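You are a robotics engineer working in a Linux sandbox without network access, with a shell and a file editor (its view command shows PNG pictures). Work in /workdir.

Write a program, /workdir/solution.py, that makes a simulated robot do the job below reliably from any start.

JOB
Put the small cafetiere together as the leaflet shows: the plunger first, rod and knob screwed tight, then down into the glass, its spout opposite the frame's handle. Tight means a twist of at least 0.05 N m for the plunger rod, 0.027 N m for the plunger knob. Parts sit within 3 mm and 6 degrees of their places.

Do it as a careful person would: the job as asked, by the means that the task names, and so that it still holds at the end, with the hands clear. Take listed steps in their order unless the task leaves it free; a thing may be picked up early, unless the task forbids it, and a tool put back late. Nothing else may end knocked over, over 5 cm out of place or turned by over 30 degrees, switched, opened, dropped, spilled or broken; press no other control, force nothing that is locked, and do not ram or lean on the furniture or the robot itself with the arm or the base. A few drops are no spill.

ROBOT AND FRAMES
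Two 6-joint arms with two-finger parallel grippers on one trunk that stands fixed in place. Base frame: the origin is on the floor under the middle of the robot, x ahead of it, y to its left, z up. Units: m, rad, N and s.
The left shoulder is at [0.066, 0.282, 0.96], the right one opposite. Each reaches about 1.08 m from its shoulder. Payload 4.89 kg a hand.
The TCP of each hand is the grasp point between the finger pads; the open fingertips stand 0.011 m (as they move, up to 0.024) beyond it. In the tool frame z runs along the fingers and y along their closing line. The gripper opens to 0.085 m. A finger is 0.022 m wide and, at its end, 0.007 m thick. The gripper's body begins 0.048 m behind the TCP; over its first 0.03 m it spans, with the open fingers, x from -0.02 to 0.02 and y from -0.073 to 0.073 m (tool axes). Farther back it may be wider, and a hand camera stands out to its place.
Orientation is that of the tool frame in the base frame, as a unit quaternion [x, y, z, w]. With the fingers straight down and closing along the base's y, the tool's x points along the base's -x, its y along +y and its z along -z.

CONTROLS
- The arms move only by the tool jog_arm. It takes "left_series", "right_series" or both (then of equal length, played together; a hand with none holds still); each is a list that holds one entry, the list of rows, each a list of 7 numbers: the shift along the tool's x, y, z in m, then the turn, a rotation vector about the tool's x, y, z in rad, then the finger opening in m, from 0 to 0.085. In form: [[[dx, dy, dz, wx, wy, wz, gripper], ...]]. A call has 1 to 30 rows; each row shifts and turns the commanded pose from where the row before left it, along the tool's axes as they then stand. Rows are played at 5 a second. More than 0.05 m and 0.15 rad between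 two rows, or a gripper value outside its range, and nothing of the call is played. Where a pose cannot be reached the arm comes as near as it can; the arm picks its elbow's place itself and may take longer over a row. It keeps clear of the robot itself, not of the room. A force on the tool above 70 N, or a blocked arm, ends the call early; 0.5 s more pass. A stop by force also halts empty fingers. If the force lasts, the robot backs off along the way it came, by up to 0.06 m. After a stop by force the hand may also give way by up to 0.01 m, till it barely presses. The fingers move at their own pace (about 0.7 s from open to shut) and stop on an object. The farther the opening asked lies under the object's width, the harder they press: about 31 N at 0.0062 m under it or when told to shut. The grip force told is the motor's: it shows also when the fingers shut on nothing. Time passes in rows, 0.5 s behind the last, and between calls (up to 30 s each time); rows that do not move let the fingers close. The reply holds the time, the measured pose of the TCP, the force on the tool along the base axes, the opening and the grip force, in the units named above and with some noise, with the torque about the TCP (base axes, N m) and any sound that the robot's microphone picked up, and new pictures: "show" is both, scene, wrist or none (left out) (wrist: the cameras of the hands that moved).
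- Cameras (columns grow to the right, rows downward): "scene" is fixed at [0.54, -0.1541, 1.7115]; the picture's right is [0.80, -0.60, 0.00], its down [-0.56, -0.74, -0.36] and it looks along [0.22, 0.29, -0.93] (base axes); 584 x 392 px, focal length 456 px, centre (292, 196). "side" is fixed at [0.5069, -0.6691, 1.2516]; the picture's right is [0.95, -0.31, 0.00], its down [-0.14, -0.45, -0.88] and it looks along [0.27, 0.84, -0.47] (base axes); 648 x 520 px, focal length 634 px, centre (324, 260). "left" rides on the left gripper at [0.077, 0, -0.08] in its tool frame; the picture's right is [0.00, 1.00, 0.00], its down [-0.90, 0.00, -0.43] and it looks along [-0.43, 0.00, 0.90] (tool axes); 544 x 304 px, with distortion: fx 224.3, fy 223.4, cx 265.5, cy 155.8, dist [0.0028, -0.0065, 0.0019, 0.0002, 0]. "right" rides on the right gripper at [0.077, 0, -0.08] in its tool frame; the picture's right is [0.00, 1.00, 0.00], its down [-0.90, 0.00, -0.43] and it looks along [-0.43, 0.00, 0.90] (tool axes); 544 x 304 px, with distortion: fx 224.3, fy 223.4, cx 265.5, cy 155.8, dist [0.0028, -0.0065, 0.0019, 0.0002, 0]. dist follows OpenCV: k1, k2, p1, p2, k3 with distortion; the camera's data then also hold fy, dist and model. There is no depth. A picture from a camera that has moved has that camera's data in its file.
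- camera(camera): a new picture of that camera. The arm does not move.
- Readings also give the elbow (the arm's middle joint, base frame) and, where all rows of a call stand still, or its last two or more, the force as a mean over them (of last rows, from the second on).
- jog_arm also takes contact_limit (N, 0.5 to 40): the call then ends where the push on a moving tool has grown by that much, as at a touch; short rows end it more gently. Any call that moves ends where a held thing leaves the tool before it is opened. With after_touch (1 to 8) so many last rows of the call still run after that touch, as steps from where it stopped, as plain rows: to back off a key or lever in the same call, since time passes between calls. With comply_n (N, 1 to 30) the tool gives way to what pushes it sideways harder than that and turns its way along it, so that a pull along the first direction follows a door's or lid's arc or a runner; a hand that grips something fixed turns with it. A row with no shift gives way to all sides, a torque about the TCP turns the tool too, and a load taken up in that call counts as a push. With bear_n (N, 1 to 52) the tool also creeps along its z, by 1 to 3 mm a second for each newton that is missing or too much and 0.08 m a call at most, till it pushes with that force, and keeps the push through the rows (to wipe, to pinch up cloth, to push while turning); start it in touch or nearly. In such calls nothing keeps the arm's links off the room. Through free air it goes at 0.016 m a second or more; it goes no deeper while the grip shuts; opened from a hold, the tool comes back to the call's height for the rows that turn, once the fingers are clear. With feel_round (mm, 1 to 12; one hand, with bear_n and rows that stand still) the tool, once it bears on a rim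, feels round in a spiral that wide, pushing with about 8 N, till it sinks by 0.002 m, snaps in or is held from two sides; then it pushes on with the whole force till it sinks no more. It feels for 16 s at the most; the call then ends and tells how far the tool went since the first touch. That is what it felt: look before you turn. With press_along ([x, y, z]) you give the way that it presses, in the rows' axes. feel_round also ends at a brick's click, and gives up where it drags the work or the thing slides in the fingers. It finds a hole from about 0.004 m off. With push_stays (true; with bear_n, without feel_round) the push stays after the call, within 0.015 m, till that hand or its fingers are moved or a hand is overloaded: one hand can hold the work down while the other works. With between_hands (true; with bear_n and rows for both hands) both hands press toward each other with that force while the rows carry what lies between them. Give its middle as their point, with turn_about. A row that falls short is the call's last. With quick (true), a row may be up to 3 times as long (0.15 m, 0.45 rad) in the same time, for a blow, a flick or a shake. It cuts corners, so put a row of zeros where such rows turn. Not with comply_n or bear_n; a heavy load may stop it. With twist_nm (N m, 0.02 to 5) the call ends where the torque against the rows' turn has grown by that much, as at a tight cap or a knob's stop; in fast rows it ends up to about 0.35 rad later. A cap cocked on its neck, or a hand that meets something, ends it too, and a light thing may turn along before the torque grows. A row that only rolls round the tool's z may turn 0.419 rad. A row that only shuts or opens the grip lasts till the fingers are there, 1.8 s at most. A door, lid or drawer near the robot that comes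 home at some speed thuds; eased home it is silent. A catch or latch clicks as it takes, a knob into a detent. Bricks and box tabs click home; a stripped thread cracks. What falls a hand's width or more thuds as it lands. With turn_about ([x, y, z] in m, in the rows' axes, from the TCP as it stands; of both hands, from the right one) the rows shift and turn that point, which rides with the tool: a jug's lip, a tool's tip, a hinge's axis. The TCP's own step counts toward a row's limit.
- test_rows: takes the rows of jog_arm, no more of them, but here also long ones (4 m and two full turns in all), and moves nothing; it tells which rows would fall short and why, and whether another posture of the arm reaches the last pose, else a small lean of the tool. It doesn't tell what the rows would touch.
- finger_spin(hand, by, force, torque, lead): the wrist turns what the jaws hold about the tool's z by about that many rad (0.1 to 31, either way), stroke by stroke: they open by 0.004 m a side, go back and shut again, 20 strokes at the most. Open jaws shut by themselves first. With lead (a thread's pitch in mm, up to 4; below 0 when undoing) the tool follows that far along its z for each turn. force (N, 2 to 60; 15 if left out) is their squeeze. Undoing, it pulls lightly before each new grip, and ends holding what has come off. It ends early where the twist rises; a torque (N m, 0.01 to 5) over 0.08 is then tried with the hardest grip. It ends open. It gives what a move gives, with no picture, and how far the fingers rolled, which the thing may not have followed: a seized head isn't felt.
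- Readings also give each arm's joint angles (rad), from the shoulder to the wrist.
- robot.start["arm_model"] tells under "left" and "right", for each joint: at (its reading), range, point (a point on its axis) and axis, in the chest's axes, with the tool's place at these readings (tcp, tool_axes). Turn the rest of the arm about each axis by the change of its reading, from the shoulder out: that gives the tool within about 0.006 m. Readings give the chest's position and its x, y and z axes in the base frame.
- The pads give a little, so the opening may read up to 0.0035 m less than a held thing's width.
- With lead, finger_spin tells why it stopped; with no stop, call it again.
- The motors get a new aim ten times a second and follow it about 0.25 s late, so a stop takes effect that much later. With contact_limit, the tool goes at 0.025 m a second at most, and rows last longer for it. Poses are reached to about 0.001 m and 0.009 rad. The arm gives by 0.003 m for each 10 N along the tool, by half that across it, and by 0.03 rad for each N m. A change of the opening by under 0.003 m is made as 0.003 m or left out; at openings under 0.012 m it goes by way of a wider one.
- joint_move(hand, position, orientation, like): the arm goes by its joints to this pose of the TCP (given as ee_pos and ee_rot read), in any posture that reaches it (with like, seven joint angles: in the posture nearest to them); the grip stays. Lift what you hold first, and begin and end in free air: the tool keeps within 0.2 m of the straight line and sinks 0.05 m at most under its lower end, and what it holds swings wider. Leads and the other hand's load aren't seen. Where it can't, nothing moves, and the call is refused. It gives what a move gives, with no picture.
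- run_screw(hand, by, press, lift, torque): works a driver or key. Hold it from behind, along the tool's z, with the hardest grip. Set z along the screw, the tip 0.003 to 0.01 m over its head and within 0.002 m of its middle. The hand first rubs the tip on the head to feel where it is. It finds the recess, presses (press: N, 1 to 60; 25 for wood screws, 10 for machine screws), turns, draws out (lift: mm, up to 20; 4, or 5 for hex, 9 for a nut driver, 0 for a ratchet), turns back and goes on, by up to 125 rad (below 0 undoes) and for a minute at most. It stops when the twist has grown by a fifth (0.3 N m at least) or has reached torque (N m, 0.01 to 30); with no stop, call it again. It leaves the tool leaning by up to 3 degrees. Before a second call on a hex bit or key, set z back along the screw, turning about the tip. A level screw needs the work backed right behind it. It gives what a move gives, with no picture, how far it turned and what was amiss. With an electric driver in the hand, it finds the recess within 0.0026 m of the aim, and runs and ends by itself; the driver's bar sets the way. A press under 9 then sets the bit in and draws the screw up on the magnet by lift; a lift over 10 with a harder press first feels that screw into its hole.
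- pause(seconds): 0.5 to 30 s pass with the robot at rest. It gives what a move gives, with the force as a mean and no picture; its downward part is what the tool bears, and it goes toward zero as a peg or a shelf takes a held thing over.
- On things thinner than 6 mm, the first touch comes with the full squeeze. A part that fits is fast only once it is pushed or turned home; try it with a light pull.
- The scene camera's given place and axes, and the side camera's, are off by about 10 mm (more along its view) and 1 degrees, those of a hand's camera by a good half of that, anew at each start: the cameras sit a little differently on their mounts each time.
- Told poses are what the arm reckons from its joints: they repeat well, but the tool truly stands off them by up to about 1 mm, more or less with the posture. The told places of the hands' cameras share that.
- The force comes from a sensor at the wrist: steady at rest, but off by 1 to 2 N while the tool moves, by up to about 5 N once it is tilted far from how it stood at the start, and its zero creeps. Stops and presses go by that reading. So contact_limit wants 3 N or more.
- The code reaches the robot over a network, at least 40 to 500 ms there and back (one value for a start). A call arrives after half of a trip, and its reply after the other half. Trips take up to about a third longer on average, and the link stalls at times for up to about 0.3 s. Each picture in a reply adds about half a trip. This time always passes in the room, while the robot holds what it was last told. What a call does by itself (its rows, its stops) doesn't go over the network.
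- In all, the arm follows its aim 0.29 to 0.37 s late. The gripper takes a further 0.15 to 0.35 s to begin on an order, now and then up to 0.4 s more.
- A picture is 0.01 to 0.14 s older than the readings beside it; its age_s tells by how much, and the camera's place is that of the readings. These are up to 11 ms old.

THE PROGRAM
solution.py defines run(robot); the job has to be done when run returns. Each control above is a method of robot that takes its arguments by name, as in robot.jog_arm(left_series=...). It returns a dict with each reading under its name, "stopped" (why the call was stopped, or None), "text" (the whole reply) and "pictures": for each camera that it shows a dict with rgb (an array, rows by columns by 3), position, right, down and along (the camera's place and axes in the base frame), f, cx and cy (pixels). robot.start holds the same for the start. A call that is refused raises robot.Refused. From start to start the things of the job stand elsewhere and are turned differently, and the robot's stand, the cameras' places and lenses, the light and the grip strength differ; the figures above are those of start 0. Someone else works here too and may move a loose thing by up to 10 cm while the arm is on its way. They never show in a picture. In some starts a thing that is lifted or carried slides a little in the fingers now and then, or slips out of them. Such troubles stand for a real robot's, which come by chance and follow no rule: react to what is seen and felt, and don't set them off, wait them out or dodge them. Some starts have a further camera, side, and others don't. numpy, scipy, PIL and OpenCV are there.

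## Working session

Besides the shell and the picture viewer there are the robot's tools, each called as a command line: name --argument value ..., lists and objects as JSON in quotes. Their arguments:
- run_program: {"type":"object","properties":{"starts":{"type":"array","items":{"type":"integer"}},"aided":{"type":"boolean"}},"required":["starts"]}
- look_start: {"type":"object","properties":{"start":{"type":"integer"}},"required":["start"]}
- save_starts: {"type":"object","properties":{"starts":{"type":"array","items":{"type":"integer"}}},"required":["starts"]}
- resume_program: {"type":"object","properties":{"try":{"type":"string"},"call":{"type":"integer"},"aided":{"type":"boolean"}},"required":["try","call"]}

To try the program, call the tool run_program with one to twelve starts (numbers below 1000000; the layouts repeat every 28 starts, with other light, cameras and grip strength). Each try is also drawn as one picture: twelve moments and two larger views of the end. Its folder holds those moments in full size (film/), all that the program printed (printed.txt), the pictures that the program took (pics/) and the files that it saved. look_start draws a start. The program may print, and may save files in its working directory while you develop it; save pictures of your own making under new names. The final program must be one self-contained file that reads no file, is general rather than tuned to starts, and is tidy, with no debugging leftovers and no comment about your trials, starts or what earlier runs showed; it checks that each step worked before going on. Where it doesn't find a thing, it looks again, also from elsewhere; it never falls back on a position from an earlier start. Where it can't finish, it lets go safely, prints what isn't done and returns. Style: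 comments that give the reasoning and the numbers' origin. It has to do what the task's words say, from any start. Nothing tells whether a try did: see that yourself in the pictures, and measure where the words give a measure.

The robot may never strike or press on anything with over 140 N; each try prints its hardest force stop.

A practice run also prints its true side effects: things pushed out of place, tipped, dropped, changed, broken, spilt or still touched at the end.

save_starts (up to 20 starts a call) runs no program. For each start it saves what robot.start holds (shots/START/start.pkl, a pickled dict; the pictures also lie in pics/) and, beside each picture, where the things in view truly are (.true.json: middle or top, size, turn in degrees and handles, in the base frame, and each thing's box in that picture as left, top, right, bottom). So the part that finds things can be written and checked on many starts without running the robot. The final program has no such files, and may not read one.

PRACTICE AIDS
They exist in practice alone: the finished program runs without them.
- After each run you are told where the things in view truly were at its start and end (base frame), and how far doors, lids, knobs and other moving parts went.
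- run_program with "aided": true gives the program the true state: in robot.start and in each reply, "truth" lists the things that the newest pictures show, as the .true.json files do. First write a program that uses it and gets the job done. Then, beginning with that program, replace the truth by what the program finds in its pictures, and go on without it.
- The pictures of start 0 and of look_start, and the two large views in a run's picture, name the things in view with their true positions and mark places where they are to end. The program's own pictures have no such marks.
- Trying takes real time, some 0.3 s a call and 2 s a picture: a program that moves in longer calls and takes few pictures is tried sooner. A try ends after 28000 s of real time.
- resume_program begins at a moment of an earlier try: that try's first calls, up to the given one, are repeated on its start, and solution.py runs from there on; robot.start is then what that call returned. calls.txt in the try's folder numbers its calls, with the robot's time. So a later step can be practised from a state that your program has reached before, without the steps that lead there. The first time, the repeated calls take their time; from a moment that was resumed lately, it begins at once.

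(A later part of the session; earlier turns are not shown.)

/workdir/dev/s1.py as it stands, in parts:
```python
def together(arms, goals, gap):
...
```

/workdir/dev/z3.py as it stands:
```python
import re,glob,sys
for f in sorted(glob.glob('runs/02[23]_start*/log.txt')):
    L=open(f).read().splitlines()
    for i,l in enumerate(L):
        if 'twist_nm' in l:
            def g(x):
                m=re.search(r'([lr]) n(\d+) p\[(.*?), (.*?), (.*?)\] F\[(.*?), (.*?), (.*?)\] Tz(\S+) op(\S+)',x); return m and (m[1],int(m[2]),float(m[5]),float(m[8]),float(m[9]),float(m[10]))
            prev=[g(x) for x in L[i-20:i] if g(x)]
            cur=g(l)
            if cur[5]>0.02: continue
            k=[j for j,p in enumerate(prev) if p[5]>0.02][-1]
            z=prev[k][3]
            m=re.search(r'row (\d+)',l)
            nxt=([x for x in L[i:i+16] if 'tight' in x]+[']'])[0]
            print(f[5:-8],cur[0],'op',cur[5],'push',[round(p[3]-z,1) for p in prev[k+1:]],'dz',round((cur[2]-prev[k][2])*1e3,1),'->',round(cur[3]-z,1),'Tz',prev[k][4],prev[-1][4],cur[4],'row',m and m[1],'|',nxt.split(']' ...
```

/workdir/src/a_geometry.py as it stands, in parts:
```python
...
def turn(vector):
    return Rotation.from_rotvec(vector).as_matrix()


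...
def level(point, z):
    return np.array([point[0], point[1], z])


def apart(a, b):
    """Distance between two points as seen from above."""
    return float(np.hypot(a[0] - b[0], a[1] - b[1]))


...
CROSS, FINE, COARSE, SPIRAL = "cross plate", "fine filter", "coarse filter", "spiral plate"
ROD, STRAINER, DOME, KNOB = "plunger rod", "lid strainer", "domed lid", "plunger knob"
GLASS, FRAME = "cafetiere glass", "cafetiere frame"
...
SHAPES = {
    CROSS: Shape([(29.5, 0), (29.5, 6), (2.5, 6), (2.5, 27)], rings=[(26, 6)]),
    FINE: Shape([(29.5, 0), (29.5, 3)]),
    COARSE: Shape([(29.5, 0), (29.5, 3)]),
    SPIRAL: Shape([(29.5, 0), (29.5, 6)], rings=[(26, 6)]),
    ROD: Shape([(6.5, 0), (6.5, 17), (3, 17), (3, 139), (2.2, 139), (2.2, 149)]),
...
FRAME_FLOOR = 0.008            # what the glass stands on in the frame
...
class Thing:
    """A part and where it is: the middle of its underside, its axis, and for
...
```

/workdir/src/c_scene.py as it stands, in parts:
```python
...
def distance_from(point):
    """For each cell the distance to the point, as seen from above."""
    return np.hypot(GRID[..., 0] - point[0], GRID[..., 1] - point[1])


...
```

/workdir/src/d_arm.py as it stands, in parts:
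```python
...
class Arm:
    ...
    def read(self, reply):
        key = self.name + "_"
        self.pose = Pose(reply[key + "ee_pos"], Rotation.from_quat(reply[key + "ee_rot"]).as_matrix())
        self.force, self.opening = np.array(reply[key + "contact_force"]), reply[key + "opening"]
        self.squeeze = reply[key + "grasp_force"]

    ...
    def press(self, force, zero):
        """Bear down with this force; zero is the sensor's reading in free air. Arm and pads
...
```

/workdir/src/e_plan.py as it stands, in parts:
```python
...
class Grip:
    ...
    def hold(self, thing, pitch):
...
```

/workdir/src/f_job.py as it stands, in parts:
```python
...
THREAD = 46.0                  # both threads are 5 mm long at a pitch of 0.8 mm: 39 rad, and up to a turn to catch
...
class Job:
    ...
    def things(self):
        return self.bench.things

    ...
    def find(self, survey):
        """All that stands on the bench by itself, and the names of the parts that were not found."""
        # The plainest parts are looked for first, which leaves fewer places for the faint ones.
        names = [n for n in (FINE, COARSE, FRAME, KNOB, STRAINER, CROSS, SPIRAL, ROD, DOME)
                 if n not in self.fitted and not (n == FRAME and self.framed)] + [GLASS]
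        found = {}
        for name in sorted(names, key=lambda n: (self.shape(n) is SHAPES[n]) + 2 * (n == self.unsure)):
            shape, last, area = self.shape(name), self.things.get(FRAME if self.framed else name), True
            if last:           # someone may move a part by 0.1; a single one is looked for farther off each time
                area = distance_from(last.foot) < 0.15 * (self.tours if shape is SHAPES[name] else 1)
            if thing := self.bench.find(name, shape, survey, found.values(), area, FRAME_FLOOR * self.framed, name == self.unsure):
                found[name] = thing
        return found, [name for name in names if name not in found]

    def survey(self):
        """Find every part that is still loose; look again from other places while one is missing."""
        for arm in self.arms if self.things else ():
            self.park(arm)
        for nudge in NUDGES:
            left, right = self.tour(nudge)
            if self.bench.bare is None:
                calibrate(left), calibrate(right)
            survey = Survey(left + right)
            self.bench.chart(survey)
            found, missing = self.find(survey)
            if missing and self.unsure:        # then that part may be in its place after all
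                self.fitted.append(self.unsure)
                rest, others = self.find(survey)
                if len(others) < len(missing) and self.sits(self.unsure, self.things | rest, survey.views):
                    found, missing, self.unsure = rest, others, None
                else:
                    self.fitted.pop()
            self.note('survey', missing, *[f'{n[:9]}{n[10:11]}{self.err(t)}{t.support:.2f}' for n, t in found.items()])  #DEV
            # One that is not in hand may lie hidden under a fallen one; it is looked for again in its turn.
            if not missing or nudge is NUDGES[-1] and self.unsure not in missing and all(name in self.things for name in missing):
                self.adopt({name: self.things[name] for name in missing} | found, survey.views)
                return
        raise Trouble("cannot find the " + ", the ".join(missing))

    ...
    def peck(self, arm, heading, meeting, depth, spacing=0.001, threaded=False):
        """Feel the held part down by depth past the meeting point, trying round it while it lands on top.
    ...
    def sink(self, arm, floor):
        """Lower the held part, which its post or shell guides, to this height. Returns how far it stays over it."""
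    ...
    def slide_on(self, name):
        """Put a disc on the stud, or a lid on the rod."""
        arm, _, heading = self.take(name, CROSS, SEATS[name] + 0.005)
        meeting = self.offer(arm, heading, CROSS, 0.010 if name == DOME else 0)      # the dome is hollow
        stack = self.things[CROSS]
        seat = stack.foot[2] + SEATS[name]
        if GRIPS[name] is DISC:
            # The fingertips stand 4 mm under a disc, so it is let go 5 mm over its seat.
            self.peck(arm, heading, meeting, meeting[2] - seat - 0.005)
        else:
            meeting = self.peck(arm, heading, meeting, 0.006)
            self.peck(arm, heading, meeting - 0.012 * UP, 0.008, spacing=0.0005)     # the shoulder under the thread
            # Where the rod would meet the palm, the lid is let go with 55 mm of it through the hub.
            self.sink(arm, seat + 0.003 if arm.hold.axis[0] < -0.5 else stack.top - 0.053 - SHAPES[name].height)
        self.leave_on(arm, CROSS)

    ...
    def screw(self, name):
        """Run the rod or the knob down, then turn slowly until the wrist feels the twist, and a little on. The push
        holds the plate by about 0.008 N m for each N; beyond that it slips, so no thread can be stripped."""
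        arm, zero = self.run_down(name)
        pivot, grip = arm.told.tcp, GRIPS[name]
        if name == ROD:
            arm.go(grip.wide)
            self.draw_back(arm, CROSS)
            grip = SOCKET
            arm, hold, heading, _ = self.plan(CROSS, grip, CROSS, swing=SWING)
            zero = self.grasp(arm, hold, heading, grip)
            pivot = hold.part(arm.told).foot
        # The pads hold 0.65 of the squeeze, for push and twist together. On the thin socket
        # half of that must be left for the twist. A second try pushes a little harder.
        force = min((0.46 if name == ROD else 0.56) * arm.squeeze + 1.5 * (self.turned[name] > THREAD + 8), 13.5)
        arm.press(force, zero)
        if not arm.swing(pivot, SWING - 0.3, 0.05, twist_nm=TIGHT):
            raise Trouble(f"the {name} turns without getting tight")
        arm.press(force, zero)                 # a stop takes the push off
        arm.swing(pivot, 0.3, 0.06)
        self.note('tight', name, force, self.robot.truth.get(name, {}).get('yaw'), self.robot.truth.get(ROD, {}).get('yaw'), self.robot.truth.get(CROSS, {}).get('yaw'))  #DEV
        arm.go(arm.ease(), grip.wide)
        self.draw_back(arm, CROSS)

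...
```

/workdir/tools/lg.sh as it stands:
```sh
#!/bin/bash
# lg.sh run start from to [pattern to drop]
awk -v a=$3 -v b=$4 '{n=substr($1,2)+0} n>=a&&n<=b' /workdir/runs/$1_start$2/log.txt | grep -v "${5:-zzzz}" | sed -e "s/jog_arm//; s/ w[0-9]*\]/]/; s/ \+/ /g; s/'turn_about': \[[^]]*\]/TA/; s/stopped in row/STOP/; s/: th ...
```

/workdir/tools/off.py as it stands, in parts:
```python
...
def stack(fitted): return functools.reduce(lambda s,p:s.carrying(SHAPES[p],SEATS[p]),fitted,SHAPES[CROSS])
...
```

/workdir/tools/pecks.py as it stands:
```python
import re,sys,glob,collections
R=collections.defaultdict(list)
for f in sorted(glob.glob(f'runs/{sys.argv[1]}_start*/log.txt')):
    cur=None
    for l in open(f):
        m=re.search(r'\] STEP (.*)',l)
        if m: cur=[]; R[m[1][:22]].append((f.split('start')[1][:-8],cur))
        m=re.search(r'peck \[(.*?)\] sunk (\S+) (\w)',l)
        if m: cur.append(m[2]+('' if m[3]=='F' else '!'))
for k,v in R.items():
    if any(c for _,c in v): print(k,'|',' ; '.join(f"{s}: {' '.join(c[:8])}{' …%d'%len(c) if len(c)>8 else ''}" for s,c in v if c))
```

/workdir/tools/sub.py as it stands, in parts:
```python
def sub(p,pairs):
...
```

```bash
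cd /workdir; W=150 tools/lg.sh 024 172 70 112 "drift\|neigh" | grep -v "PIC\|inhand" | cut -c1-130; python tools/pecks.py 024 | tail -20 | cut -c1-200; python dev/z3.py 2>/dev/null | tail -0; sed -i "s/02\[23\]_start/024_start/" dev/z3.py; python dev/z3.py; grep -h "thud\|crack\|click\|sound" runs/024*/log.txt | cut -c1-60,150-400 | head
```

```text
[70 t150] look spiral plate moved [0.8 0.6 0. ] sup 0.81 share 1.0 err [-0.6 0.3 0. ]
[71 t152] r n6 p[0.7883, -0.0548, 0.8141] F[0.1, -0.2, 0.4] Tz0.0 op0.0691 g0 
[72 t153] look spiral plate moved [ 0.7 -0.3 0. ] sup 0.73 share 1.0 err [ 0.1 -0.1 0. ]
[73 t154] r n2 p[0.7879, -0.0556, 0.8142] F[0.0, -0.4, 0.2] Tz-0.01 op0.0691 g0 
[74 t155] r n2 p[0.788, -0.0555, 0.8144] F[-0.1, -0.8, 0.2] Tz-0.02 op0.0691 g0 
[75 t157] {CL: 7} r n6 p[0.7876, -0.0552, 0.7874] F[0.0, -0.9, 0.4] Tz-0.02 op0.0691 g0 
[76 t159] r n2 p[0.7888, -0.0555, 0.7851] F[0.0, -0.4, 0.4] Tz-0.01 op0.0691 g0 
[77 t161] r n1 p[0.7881, -0.0554, 0.7853] F[0.1, -0.6, 0.2] Tz-0.01 op0.0588 g25 
[78 t162] held err [ 0.1 -0.1 0.2]
[79 t163] r n4 p[0.7878, -0.0554, 0.8049] F[0.1, -0.9, -0.5] Tz-0.02 op0.0588 g26 
[80 t166] r n7 p[0.8151, 0.0232, 0.935] F[-0.1, -0.3, -0.2] Tz-0.02 op0.0588 g26 
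[81 t167] look cross plate moved [-0.5 0.4 0. ] sup 0.42 share 1.0 err [-0.9 0.3 0. ]
[82 t169] r n6 p[0.8226, -0.0058, 0.8087] F[0.2, -1.0, 0.1] Tz-0.01 op0.0588 g25 
[83 t170] look cross plate moved [0.2 0.1 0. ] sup 0.57 share 1.0 err [-0.7 0.4 0. ]
[84 t172] r n5 p[0.8069, 0.0523, 0.8086] F[-0.2, -0.7, -0.3] Tz-0.02 op0.0588 g25 
[85 t174] {CL: 5} r n6 p[0.8071, 0.0524, 0.7915] F[0.2, -0.5, 0.2] Tz-0.01 op0.0588 g26 
[86 t175] r n2 p[0.8072, 0.0524, 0.7915] F[0.2, -0.8, -0.1] Tz0.0 op0.0588 g25 
[87 t176] r n2 p[0.806, 0.0526, 0.7911] F[-0.2, -0.8, 0.1] Tz-0.02 op0.0588 g25 
[88 t179] {CL: 3.5} r n12 p[0.806, 0.0526, 0.7825] F[0.2, -0.5, -0.7] Tz-0.02 op0.0588 g25 STOP 9 (right hand)
[88 t179] peck [807.3 50.4 767. ] sunk 1.6 True
[89 t180] r n2 p[0.806, 0.0525, 0.7913] F[0.0, -0.5, -0.6] Tz-0.02 op0.0588 g26 
[90 t181] r n2 p[0.8074, 0.0522, 0.7909] F[-0.2, -0.6, 0.1] Tz-0.02 op0.0588 g25 
[91 t182] r n2 p[0.8083, 0.0521, 0.791] F[-0.2, -0.5, -0.5] Tz-0.03 op0.0588 g25 
[92 t185] {CL: 3.5} r n12 p[0.8084, 0.0523, 0.7831] F[-0.1, -0.5, -0.7] Tz-0.03 op0.0588 g26 STOP 9 (right hand)
[92 t185] peck [808.4 50.4 767. ] sunk 1.0 True
[93 t186] r n2 p[0.8082, 0.0523, 0.7912] F[0.4, -0.7, -0.7] Tz-0.03 op0.0588 g26 
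[94 t187] r n2 p[0.8071, 0.0536, 0.791] F[0.0, -0.7, -0.4] Tz-0.02 op0.0588 g25 
[95 t190] {CL: 3.5} r n12 p[0.8074, 0.0535, 0.7826] F[0.0, -0.6, 0.0] Tz-0.02 op0.0588 g26 STOP 9 (right hand)
[95 t190] peck [807.8 51.4 767. ] sunk 1.5 True
[96 t191] r n2 p[0.8069, 0.0535, 0.7912] F[-0.1, -0.3, -0.6] Tz-0.02 op0.0588 g26 
[97 t192] r n2 p[0.8067, 0.0535, 0.7909] F[-0.1, -0.4, -0.3] Tz-0.01 op0.0588 g25 
[98 t193] r n2 p[0.8057, 0.0539, 0.791] F[0.0, -0.6, -0.3] Tz-0.03 op0.0588 g26 
[99 t196] {CL: 3.5} r n12 p[0.8067, 0.0539, 0.7829] F[0.2, -1.0, -0.2] Tz-0.02 op0.0588 g26 STOP 9 (right hand)
[99 t196] peck [806.7 51.4 767. ] sunk 1.2 True
[100 t197] r n2 p[0.8061, 0.0536, 0.7907] F[0.2, -0.2, -1.0] Tz-0.01 op0.0588 g25 
[101 t198] r n2 p[0.8055, 0.0526, 0.7917] F[-0.5, -0.8, -0.8] Tz-0.04 op0.0588 g25 
[102 t200] r n2 p[0.8053, 0.0518, 0.7908] F[-0.2, -0.3, -0.2] Tz-0.03 op0.0588 g26 
[103 t202] {CL: 3.5} r n12 p[0.806, 0.0522, 0.7827] F[0.1, -0.4, -0.2] Tz-0.01 op0.0588 g26 STOP 9 (right hand)
[103 t202] peck [806.2 50.4 767. ] sunk 1.4 True
[104 t203] r n2 p[0.806, 0.0523, 0.7913] F[0.0, -0.7, -1.0] Tz-0.03 op0.0588 g25 
[105 t204] r n2 p[0.8054, 0.0513, 0.7913] F[0.2, -0.5, -0.5] Tz-0.02 op0.0588 g26 
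[106 t206] r n2 p[0.8062, 0.0507, 0.7913] F[0.0, -0.5, 0.0] Tz-0.02 op0.0588 g25 
[107 t208] {CL: 3.5} r n12 p[0.8062, 0.0516, 0.7823] F[-0.1, -0.4, -0.6] Tz-0.02 op0.0588 g26 STOP 9 (right hand)
[107 t208] peck [806.7 49.5 767. ] sunk 1.8 True
[108 t209] r n2 p[0.8064, 0.0515, 0.7914] F[0.2, -0.8, -0.6] Tz-0.03 op0.0588 g26 
[109 t210] r n2 p[0.8075, 0.0512, 0.7904] F[0.1, -0.7, -0.4] Tz-0.03 op0.0588 g25 
[110 t212] r n2 p[0.8075, 0.0514, 0.7917] F[0.0, -0.3, -0.5] Tz-0.02 op0.0588 g25 
[111 t214] {CL: 3.5} r n12 p[0.8072, 0.0516, 0.7825] F[0.2, -0.3, -0.7] Tz-0.02 op0.0588 g26 STOP 9 (right hand)
[111 t214] peck [807.8 49.5 767. ] sunk 1.6 True
[112 t216] r n2 p[0.8072, 0.0515, 0.791] F[0.0, -0.7, -0.6] Tz-0.02 op0.0588 g25 
put the fine filter on | 165: 15.9 ; 166: 15.6 ; 167: 16.3 ; 168: 15.6 ; 169: 1.8! 0.9! 16.4 ; 170: 16.1 ; 171: 16.6 ; 172: 16.1 ; 173: 16.2 ; 174: 15.6 ; 175: 16.3
put the coarse filter  | 165: 12.6 ; 166: 12.3 ; 167: 12.8 ; 168: 13.0 ; 169: 12.7 ; 170: 12.9 ; 171: 12.7 ; 172: 13.4 ; 173: 12.4 ; 174: 13.2 ; 175: 13.5
put the spiral plate o | 165: 10.0 ; 166: 10.0 ; 167: 10.2 ; 168: 0.7! 0.5! 0.4! 2.0! 9.9 ; 169: 10.0 ; 170: 10.0 ; 171: 10.4 ; 172: 1.6! 1.0! 1.5! 1.2! 1.4! 1.8! 1.6! 0.4! …18 ; 172: 9.7 ; 173: 10.2 
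put the plunger rod on | 165: 4.3! ; 166: 4.4! ; 167: 4.4! ; 168: 4.7! ; 169: 4.9! ; 170: 3.7! ; 171: 4.2! ; 172: 2.3! 4.1! 4.1! ; 173: 4.9! ; 174: 4.1! ; 175: 4.8!
put the lid strainer o | 165: 6.2 7.9 ; 166: 5.9 -0.6! 7.9 ; 167: 5.5 -1.1! 7.5 ; 168: 5.8 7.1 ; 169: 5.9 8.1 ; 170: 6.3 7.6 ; 171: 5.6 8.7 ; 172: 5.6 -1.2! -1.0! 8.6 ; 173: 6.0 7.7 ; 174: 5.9 7.8 ; 1
put the domed lid on | 165: 6.9 7.6 ; 166: 6.0 8.1 ; 167: 5.2 8.0 ; 168: 5.8 7.9 ; 169: 5.8 8.3 ; 170: 5.8 7.8 ; 171: 5.1 7.7 ; 172: 6.4 8.0 ; 173: 6.2 7.6 ; 174: 6.3 8.5 ; 175: 5.9 7.9
put the plunger knob o | 165: 3.8! ; 166: 3.9! ; 167: 3.9! ; 168: 3.7! ; 169: 4.3! ; 170: 5.2! ; 171: 2.4! 4.3 4.1! ; 172: 4.1! ; 173: 4.0! ; 174: 4.5! ; 175: 4.7!
lower the plunger into | 165: 12.1 ; 166: 12.5 ; 167: 11.4 ; 168: -0.2! -0.3! -0.1! 11.9 ; 169: 11.5 ; 170: 12.3 ; 171: 12.5 ; 172: 0.7! 12.1 ; 173: 11.6 ; 174: 11.9 ; 175: 11.7
set the glass into the | 165: 12.2 ; 166: 12.7 ; 167: 11.6 ; 168: 11.7 ; 169: 12.4 ; 170: 12.2 ; 171: 11.4 ; 172: 11.9 ; 173: 12.1 ; 174: 12.2 ; 175: 12.0
024_start165 r op 0.0125 push [0.4, 5.5, 9.2, 10.7, 11.3, 12.8] dz -0.3 -> -0.2 Tz 0.0 -0.01 -0.05 row 3 |  tight rod 12.604 -42.0 -42.0 -98.0
024_start166 l op 0.0127 push [-0.4, 5.9, 10.3, 12.0, 12.1, 12.1] dz -0.6 -> 0.2 Tz -0.11 -0.05 -0.08 row 4 |  tight rod 13.5 14.0 14.0 -23.0
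024_start167 r op 0.0128 push [0.0, 5.3, 10.7, 10.3, 12.4, 13.9] dz -1.8 -> 0.5 Tz 0.01 0.03 0.03 row 9 |  tight rod 13.5 -57.0 -57.0 162.0
024_start168 l op 0.0129 push [0.2, 6.1, 10.1, 9.9, 11.8] dz -0.8 -> 0.4 Tz 0.01 0.02 0.0 row 6 |  tight rod 11.914 101.0 101.0 32.0
024_start169 l op 0.0127 push [0.0, 5.4, 8.9, 12.5, 12.5, 12.3] dz 0.0 -> 1.1 Tz -0.13 -0.12 -0.11 row 2 |  tight rod 13.5 -73.0 -73.0 75.0
024_start170 l op 0.013 push [0.2, 5.0, 8.7, 11.8, 12.4, 12.2] dz -1.8 -> 1.0 Tz -0.1 -0.12 -0.19 row 8 |  tight rod 13.248000000000001 38.0 38.0 -168.0
024_start171 r op 0.0128 push [0.3, 5.3, 10.8, 10.7, 12.3, 13.9] dz -0.5 -> 0.9 Tz -0.08 -0.1 -0.08 row 3 |  tight rod 13.5 21.0 21.0 78.0
024_start172 r op 0.0124 push [0.3, 6.1, 10.7, 12.7, 12.5, 12.6] dz -0.4 -> 0.4 Tz -0.07 -0.07 -0.09 row 3 |  tight rod 13.5 -62.0 -62.0 -132.0
024_start173 l op 0.0129 push [0.2, 5.6, 9.1, 11.3, 10.9, 10.9] dz -1.5 -> 1.1 Tz -0.19 -0.18 -0.16 row 6 |  tight rod 12.236 102.0 102.0 -109.0
024_start174 l op 0.0128 push [-0.2, 6.1, 10.3, 12.3, 12.0, 13.9] dz -0.1 -> 0.6 Tz 0.1 0.08 0.04 row 2 |  tight rod 13.5 132.0 132.0 -98.0
024_start175 r op 0.0128 push [0.0, 5.6, 9.5, 11.6, 11.5, 12.9] dz 0.1 -> 0.2 Tz 0.03 0.02 0.09 row 2 |  tight rod 12.604 -80.0 -80.0 85.0
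[202 t414 w1953]     jog_arm {} r n3 p[0.7536, 0.0784, 0.926
```

```bash
cd /workdir; sed -n 140,272p src/a_geometry.py; grep -h "thud\|crack\|click\|sound" runs/024*/log.txt | cut -c1-700 | head -3; grep -l "thud\|crack\|click\|sound" runs/024*/log.txt
```

```text
    FINE: Shape([(29.5, 0), (29.5, 3)]),
    COARSE: Shape([(29.5, 0), (29.5, 3)]),
    SPIRAL: Shape([(29.5, 0), (29.5, 6)], rings=[(26, 6)]),
    ROD: Shape([(6.5, 0), (6.5, 17), (3, 17), (3, 139), (2.2, 139), (2.2, 149)]),
    STRAINER: Shape([(28.5, 0), (28.5, 12), (34.5, 12), (34.5, 13.7), (9.7, 15), (9.7, 25)], rings=[(3, 25)]),
    DOME: Shape([(35.5, 0), (35.5, 2.5), (24, 9), (11.5, 13.2), (11.5, 23)], rings=[(3, 23)]),
    KNOB: Shape([(8, 0), (12.5, 6), (12.5, 15), (9, 21), (4, 23)]),
    GLASS: Shape([(34, 0), (34, 130)], hollow=True),
    FRAME: Shape([(38, 90)], rings=[(35.5, 90), (34.5, 7)], hollow=True),      # its sides mirror the bench
}
BURR = Shape([(22, 0), (22, 24)])      # a part of the coffee mill beside the job; its dark hole looks like the knob
# The tilts at which a loose part may come to lie: level, or leaning on the rack or a peg.
TILTS = dict.fromkeys((*DISCS, CROSS, STRAINER, DOME), (0, 0.2, 0.38, 0.55))
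# The frame's handle is a tube; its middle runs through these points (radius, height).
HANDLE = np.array([(46, 82.5), (62, 82.5), (71, 79), (76, 70), (74, 31), (71, 24), (63, 19.5), (46, 15)]) / 1000
HANDLE_RADIUS = 0.0055

# Height of each part's foot in the finished plunger, which stands on its cross plate.
SEATS = {FINE: 0.006, COARSE: 0.009, SPIRAL: 0.012, ROD: 0.018, STRAINER: 0.0335, DOME: 0.0485, KNOB: 0.1575}
# The glass with the plunger in it: the lid lies on its rim, the knob stands just over the lid.
LID = 0.1325
FILLED = SHAPES[GLASS].carrying(SHAPES[DOME], LID).carrying(SHAPES[KNOB], 0.1625)
GLASS_FLOOR = 0.004            # what the plunger stands on in the glass
FRAME_FLOOR = 0.008            # what the glass stands on in the frame


def built(parts):
    """The shape of the cross plate with these parts on it."""
    return functools.reduce(lambda stack, part: stack.carrying(SHAPES[part], SEATS[part]), parts, SHAPES[CROSS])


class Thing:
    """A part and where it is: the middle of its underside, its axis, and for
    the glass and the frame the bearing of spout or handle."""

    def __init__(self, name, foot, axis=UP, bearing=None, shape=None):
        self.name, self.shape = name, shape or SHAPES[name]
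        self.foot, self.axis, self.bearing = np.array(foot, float), np.array(axis, float), bearing
        self.support = 0.0     # share of its outline that was found in the pictures

    def moved(self, foot, axis=None):
        return Thing(self.name, foot, self.axis if axis is None else axis, self.bearing, self.shape)

    def facing(self, bearing):
        return Thing(self.name, self.foot, self.axis, bearing, self.shape)

    def twisted(self, twist):
        """Shifted and turned about its foot by these six numbers."""
        bearing = None if self.bearing is None else self.bearing + twist[5]
        return Thing(self.name, self.foot + twist[:3], turn(twist[3:]) @ self.axis, bearing, self.shape)

    @property
    def handled(self):
        """Is this the frame, with its handle's bearing known?"""
        return self.name == FRAME and self.bearing is not None

    def handle(self, eye):
        """Points and tangents of the handle's two edges as they show from eye."""
        line = np.vstack([np.linspace(a, b, 1 + int(np.linalg.norm(b - a) / 0.003), endpoint=False)
                          for a, b in zip(HANDLE, HANDLE[1:])])
        line = self.foot + line @ [[np.cos(self.bearing), np.sin(self.bearing), 0], UP]
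        tangents = unit(np.gradient(line, axis=0))
        sides = np.cross(tangents, unit(eye - line))
        clear = np.linalg.norm(sides, axis=1) > 0.4        # a piece that points at the eye has no edges of its own
        return np.vstack([(line + k * HANDLE_RADIUS * unit(sides))[clear] for k in (1, -1)]), np.tile(tangents[clear], (2, 1))

    @property
    def lean(self):
        """The sine of its tilt."""
        return np.hypot(*self.axis[:2])

    @property
    def top(self):
        return self.foot[2] + (self.shape.profile @ (self.lean, self.axis[2])).max()

    @property
    def bottom(self):
        return self.foot[2] + (self.shape.profile @ (-self.lean, self.axis[2])).min()

    def columns(self):
        """Upright cylinders (x, y, radius, top) that enclose it."""
        profile = self.shape.profile
        steps = [(r, z) for r, z in profile[1:-1] if not ((profile[:, 0] >= r) & (profile[:, 1] > z)).any()]
        columns = [(*(self.foot + z * self.axis)[:2], r, self.foot[2] + z * self.axis[2] + r * self.lean) for r, z in steps]
        if self.handled:               # its feet reach out 0.048, its handle 0.084
            way = np.array([np.cos(self.bearing), np.sin(self.bearing)])
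            columns += [(*self.foot[:2], 0.048, TABLE + 0.015)]
            columns += [(*(self.foot[:2] + r * way), 0.010, self.top) for r in (0.046, 0.06, 0.075)]
        return columns

    def world(self, points):
        return self.foot + np.asarray(points) @ tipped(self.axis).T


# ---------------------------------------------------------------- the gripper

def fingertip(opening):
    """How far the fingertips stand beyond the TCP: 0.011 when open, up to 0.024 as the
    fingers swing shut on their links, which are 0.0575 long."""
    return float(np.sqrt(0.0575 ** 2 - (opening / 2 - 0.00565) ** 2) - 0.0331)


def pad_edges(opening):
    """Points and tangents (tool frame) of the edges of both finger pads that the hand's camera sees."""
    near, far = 0.00905, -0.01045      # the pad's two sides; these sizes were measured in the hands' pictures
    y0, y1, z1 = opening / 2, opening / 2 + 0.00817, fingertip(opening)
    z0 = z1 - 0.0351
    lines = [((near, y0, z1), (near, y1, z1), 5), ((near, y0, z1), (far, y0, z1), 8), ((far, y0, z1), (far, y0, z0), 14),
             ((near, y1, z1), (near, y1, z0), 8), ((near, y0 + 0.002, z0), (near, y1, z0), 4)]
    points = np.vstack([np.linspace(a, b, n + 4)[2:-2] for a, b, n in lines])
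    tangents = np.vstack([np.tile(unit(np.subtract(b, a)), (n, 1)) for a, b, n in lines])
    return tuple(np.vstack([a, a * (1, -1, 1)]) for a in (points, tangents))


def gripper_blocks(opening):
    """The hand as tapering blocks, each by its 8 corners in the tool frame; the fingers come first.
    The sizes are the robot's data, completed from pictures of the hand."""
    gap, tip = opening / 2, fingertip(opening)
    knuckle = np.interp(opening, [0, 0.06, 0.085], [0.063, 0.072, 0.078])

    def block(*ends):
        return np.array([[[(x, y, z) for y in ys] for x in xs] for z, xs, ys in ends])

    pad, wide = (-0.011, 0.011), (-0.02, 0.02)
    finger = [block((tip, pad, (gap, gap + 0.007)), (tip - 0.006, pad, (gap, gap + 0.007))),
              block((tip - 0.006, pad, (gap, gap + 0.014)), (tip - 0.038, pad, (gap, gap + 0.015))),
              block((tip - 0.038, (-0.018, 0.018), (gap, gap + 0.026)), (-0.055, wide, (0.012, knuckle)))]
    boxes = [(-0.048, -0.055, wide, (-0.04, 0.04)), (-0.055, -0.095, wide, (-knuckle, knuckle)),
             (-0.095, -0.19, (-0.038, 0.038), (-0.038, 0.038)),
             (-0.085, -0.125, (0.04, 0.10), (-0.015, 0.015)),           # camera and its bracket
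             (-0.085, -0.125, (-0.058, -0.032), (-0.018, 0.018))]       # box on the other side
    return (finger + [b * (1, -1, 1) for b in finger]
            + [block((z0, xs, ys), (z1, xs, ys)) for z0, z1, xs, ys in boxes])
[202 t414 w1953]     jog_arm {} r n3 p[0.7536, 0.0784, 0.9266] F[-0.3, -1.9, 0.5] Tz0.15 op0.0396 g0 q7 0.204  heard: thud
runs/024_start170/log.txt
```

```bash
cd /workdir; W=150 tools/lg.sh 024 170 176 205 "drift\|neigh" | grep -v "PIC" | cut -c1-140; grep -h "sank to" runs/02[234]*/log.txt | awk '{print $6}' | sort -n | tail -12 | tr '\n' ' '
```

```text
[176 t374] look lid strainer moved [ 0.6 -0.1 0. ] sup 0.73 share 1.0 err [-0.8 -0.3 0. ]
[177 t376] r n7 p[0.9246, -0.0308, 0.8058] F[-1.0, -2.7, 0.8] Tz0.2 op0.04 g0 
[178 t377] look lid strainer moved [0.5 0. 0. ] sup 0.55 share 1.0 err [-0.3 -0.3 0. ]
[179 t378] r n2 p[0.9242, -0.0315, 0.806] F[-0.6, -2.6, 0.1] Tz0.2 op0.04 g0 
[180 t379] r n2 p[0.9239, -0.0305, 0.806] F[-0.3, -2.6, -0.4] Tz0.19 op0.04 g0 
[181 t381] {CL: 7} r n5 p[0.9237, -0.031, 0.7858] F[-0.7, -2.3, 0.2] Tz0.2 op0.04 g0 
[182 t382] r n2 p[0.9245, -0.0308, 0.7837] F[-1.4, -3.0, 0.3] Tz0.21 op0.04 g0 
[183 t384] r n1 p[0.9245, -0.0307, 0.7839] F[-0.7, -2.6, 0.5] Tz0.19 op0.0202 g29 
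[184 t385] held err [ 0.1 0.1 -0. ]
[184 t385] inhand lid strainer 0.59 [-0.2 -0.2 0.4] -0.003 err [ 0.1 0.1 -0. ] tilt 0 op 0.0202
[185 t386] r n4 p[0.9243, -0.0308, 0.8035] F[-1.0, -2.6, -0.4] Tz0.17 op0.0202 g28 
[186 t390] r n11 p[0.7375, 0.023, 0.9745] F[-0.2, -2.8, 0.2] Tz0.21 op0.0202 g29 
[187 t390] inhand lid strainer 0.56 [-0.2 -0.1 0.3] -0.004 err [ 0. -0.5 0.4] tilt 0 op 0.0202
[187 t390] look cross plate moved [ 0.4 -0.7 0. ] sup 0.68 share 0.97 err [-0.7 -0.2 0. ]
[188 t392] r n4 p[0.7384, 0.0214, 0.9734] F[-0.8, -2.5, -0.2] Tz0.18 op0.0202 g28 
[189 t393] inhand lid strainer 0.55 [-0.3 -0.1 0.2] 0.002 err [-0.2 0.4 0.5] tilt 0 op 0.0202
[189 t393] look cross plate moved [0.1 0.2 0. ] sup 0.65 share 0.98 err [-0.6 0. 0. ]
[190 t395] r n4 p[0.7535, 0.0787, 0.9734] F[-1.0, -2.4, -0.1] Tz0.16 op0.0202 g29 
[191 t396] r n2 p[0.7544, 0.0784, 0.9731] F[-1.7, -2.4, -0.2] Tz0.15 op0.0202 g29 
[192 t398] {CL: 5} r n6 p[0.754, 0.078, 0.9575] F[-1.1, -2.6, -0.1] Tz0.19 op0.0202 g28 
[193 t399] r n2 p[0.7532, 0.0786, 0.9575] F[-0.9, -2.4, -0.5] Tz0.17 op0.0202 g29 
[194 t400] r n2 p[0.7542, 0.0779, 0.9586] F[-1.2, -2.5, -0.2] Tz0.17 op0.0202 g29 
[195 t403] {CL: 3.5} r n10 p[0.7545, 0.0782, 0.9446] F[-0.7, -2.6, -0.1] Tz0.2 op0.0202 g29 
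[195 t403] peck [760.4 80. 907. ] sunk 6.3 False
[196 t404] r n2 p[0.7543, 0.0781, 0.9458] F[-1.2, -2.1, -0.3] Tz0.14 op0.0202 g29 
[197 t405] r n2 p[0.7534, 0.0788, 0.9458] F[-0.9, -2.2, -1.0] Tz0.16 op0.0202 g28 
[198 t408] {CL: 3.5} r n10 p[0.7535, 0.0783, 0.9313] F[-0.3, -3.1, 0.5] Tz0.22 op0.0202 g29 
[198 t408] peck [760.4 80. 895. ] sunk 7.6 False
[199 t410] {CL: 5} r n21 p[0.7536, 0.0785, 0.9267] F[-1.0, -2.9, 1.2] Tz0.2 op0.0202 g29 STOP 4 (right hand)
[200 t411] {CL: 9} r n20 p[0.7537, 0.0785, 0.9266] F[-0.9, -2.2, 1.6] Tz0.16 op0.0202 g29 STOP 3 (right hand)
[201 t412] {CL: 3.5} r n30 p[0.7536, 0.0784, 0.9266] F[-0.6, -2.1, 1.2] Tz0.15 op0.0202 g29 STOP 4 (right hand)
[201 t412] sank to 106.2 err [-0.6 0.2 0.7]
[202 t414] r n3 p[0.7536, 0.0784, 0.9266] F[-0.3, -1.9, 0.5] Tz0.15 op0.0396 g0 heard: thud
[203 t416] r n6 p[0.7244, 0.0713, 0.9622] F[-0.7, -2.8, -0.6] Tz0.2 op0.0396 g0 
[204 t417] look cross plate moved [-0.2 0.1 0. ] sup 0.51 share 1.0 err [-0.7 0.2 0. ]
[204 t417] sits lid strainer 0.57 1.0
[204 t417] STEP put the domed lid on
[204 t417] take domed lid right pitch 0.55 [15. 15.]
[205 t420] r n7 p[0.8815, -0.1472, 0.948] F[-0.9, -1.9, 0.0] Tz0.12 op0.0428 g0 
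5.0 5.2 5.3 7.9 8.3 8.4 9.2 24.7 105.9 106.0 106.2 106.8 
```

```bash
cd /workdir; for f in $(grep -l "sank to \(24.7\|10[56]\.\)" runs/02[234]*/log.txt); do echo $f $(grep "take\|sank to" $f | grep -B1 "sank to \(24.7\|10[56]\.\)" | sed 's/ w[0-9]*\]/]/' | tr '\n' ' '); done
cat > /tmp/p.py <<'E'
exec(open('tools/sub.py').read())
sub('src/f_job.py',[(("""        # The plainest parts are looked for first""","""        return found, [name for name in names if name not in found]
"""),"""        # First comes the part that was being carried, away from where the others were;
        # then the plainest ones, which leaves fewer places for the faint ones.
        names = [n for n in (FINE, COARSE, FRAME, KNOB, STRAINER, CROSS, SPIRAL, ROD, DOME)
                 if n not in self.fitted and not (n == FRAME and self.framed)] + [GLASS]
        found = {}
        for name in sorted(names, key=lambda n: (n != self.unsure, self.shape(n) is SHAPES[n])):
            shape, last, area = self.shape(name), self.things.get(FRAME if self.framed else name), True
            if last:           # someone may move a part by 0.1; a single one is looked for farther off each time
                area = distance_from(last.foot) < 0.15 * (self.tours if shape is SHAPES[name] else 1)
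            carried, fallen = name == self.unsure and not self.framed, found.get(self.unsure)
            others = [t for n, t in (self.things if carried else found).items() if n != name]
            if fallen and apart(fallen.foot, last.foot) < fallen.shape.radius + shape.radius - 0.005:
                found[name] = Thing(name, last.foot, last.axis, last.bearing, shape)       # hidden under that one
            elif thing := self.bench.find(name, shape, survey, others, area, FRAME_FLOOR * self.framed, carried):
                found[name] = thing
"""),
("""            # One that is not in hand may lie hidden under a fallen one; it is looked for again in its turn.
""","""            # One that is not in hand, and is still missing at the last look, is looked for again in its turn.
"""),
(("""        # The pads hold 0.65 of the squeeze""","""        arm.press(force, zero)
        if not arm.swing"""),"""        # The pads hold 13 to 18 N, by their squeeze, for push and twist together. On the rod's thin
        # socket the twist needs 9 N of that. The knob is wider, and a second try pushes harder too.
        force = min(4.5 + 0.22 * arm.squeeze + 2 * (name == KNOB or self.turned[name] > THREAD + 8), 13.5)
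"""),
("""            self.sink(arm, seat + 0.003 if arm.hold.axis[0] < -0.5 else stack.top - 0.053 - SHAPES[name].height)
""","""            floor = seat + 0.003 if arm.hold.axis[0] < -0.5 else stack.top - 0.053 - SHAPES[name].height
            if (over := self.sink(arm, floor)) > 0.03:         # the strainer's hub may catch on that shoulder too
                self.peck(arm, heading, level(meeting, floor + over), 0.008, spacing=0.0005)
                self.sink(arm, floor)
""")])
E
cp src/f_job.py /tmp/f_job_old.py; cat tools/sub.py; python /tmp/p.py; diff /tmp/f_job_old.py src/f_job.py
```

```text
runs/022_start140/log.txt [172 t403] take lid strainer right pitch 0.55 [30. 30.] [199 t453] sank to 105.9 err [ 1. -0.2 2.4]
runs/022_start149/log.txt [192 t473] take lid strainer right pitch 0.55 [15. 15.] [223 t533] sank to 106.0 err [ 1.6 -0.9 3.5]
runs/023_start158/log.txt [210 t570] take lid strainer left pitch 0.55 [0. 0.] [238 t623] sank to 106.8 err [-1.2 -0.9 1.3]
runs/024_start168/log.txt [389 t868] take cafetiere glass left pitch 0.95 [ 0. 285.] [415 t919] sank to 24.7 err [ 0.3 1. 20.7]
runs/024_start170/log.txt [173 t366] take lid strainer right pitch 0.55 [15. 15.] [201 t412] sank to 106.2 err [-0.6 0.2 0.7]
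def sub(p,pairs):
    s=open(p).read()
    for a,b in pairs:
        if isinstance(a,tuple):
            i=s.index(a[0]); j=s.index(a[1],i) if a[1] else len(s); s=s[:i]+b+s[j:]
        else:
            assert s.count(a)==1,(p,a,s.count(a)); s=s.replace(a,b)
    open(p,'w').write(s)
72c72,73
<         # The plainest parts are looked for first, which leaves fewer places for the faint ones.
---
>         # First comes the part that was being carried, away from where the others were;
>         # then the plainest ones, which leaves fewer places for the faint ones.
76c77
<         for name in sorted(names, key=lambda n: (self.shape(n) is SHAPES[n]) + 2 * (n == self.unsure)):
---
>         for name in sorted(names, key=lambda n: (n != self.unsure, self.shape(n) is SHAPES[n])):
80c81,85
<             if thing := self.bench.find(name, shape, survey, found.values(), area, FRAME_FLOOR * self.framed, name == self.unsure):
---
>             carried, fallen = name == self.unsure and not self.framed, found.get(self.unsure)
>             others = [t for n, t in (self.things if carried else found).items() if n != name]
>             if fallen and apart(fallen.foot, last.foot) < fallen.shape.radius + shape.radius - 0.005:
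>                 found[name] = Thing(name, last.foot, last.axis, last.bearing, shape)       # hidden under that one
>             elif thing := self.bench.find(name, shape, survey, others, area, FRAME_FLOOR * self.framed, carried):
103c108
<             # One that is not in hand may lie hidden under a fallen one; it is looked for again in its turn.
---
>             # One that is not in hand, and is still missing at the last look, is looked for again in its turn.
463c468,471
<             self.sink(arm, seat + 0.003 if arm.hold.axis[0] < -0.5 else stack.top - 0.053 - SHAPES[name].height)
---
>             floor = seat + 0.003 if arm.hold.axis[0] < -0.5 else stack.top - 0.053 - SHAPES[name].height
>             if (over := self.sink(arm, floor)) > 0.03:         # the strainer's hub may catch on that shoulder too
>                 self.peck(arm, heading, level(meeting, floor + over), 0.008, spacing=0.0005)
>                 self.sink(arm, floor)
510,512c518,520
<         # The pads hold 0.65 of the squeeze, for push and twist together. On the thin socket
<         # half of that must be left for the twist. A second try pushes a little harder.
<         force = min((0.46 if name == ROD else 0.56) * arm.squeeze + 1.5 * (self.turned[name] > THREAD + 8), 13.5)
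---
>         # The pads hold 13 to 18 N, by their squeeze, for push and twist together. On the rod's thin
>         # socket the twist needs 9 N of that. The knob is wider, and a second try pushes harder too.
>         force = min(4.5 + 0.22 * arm.squeeze + 2 * (name == KNOB or self.turned[name] > THREAD + 8), 13.5)
```

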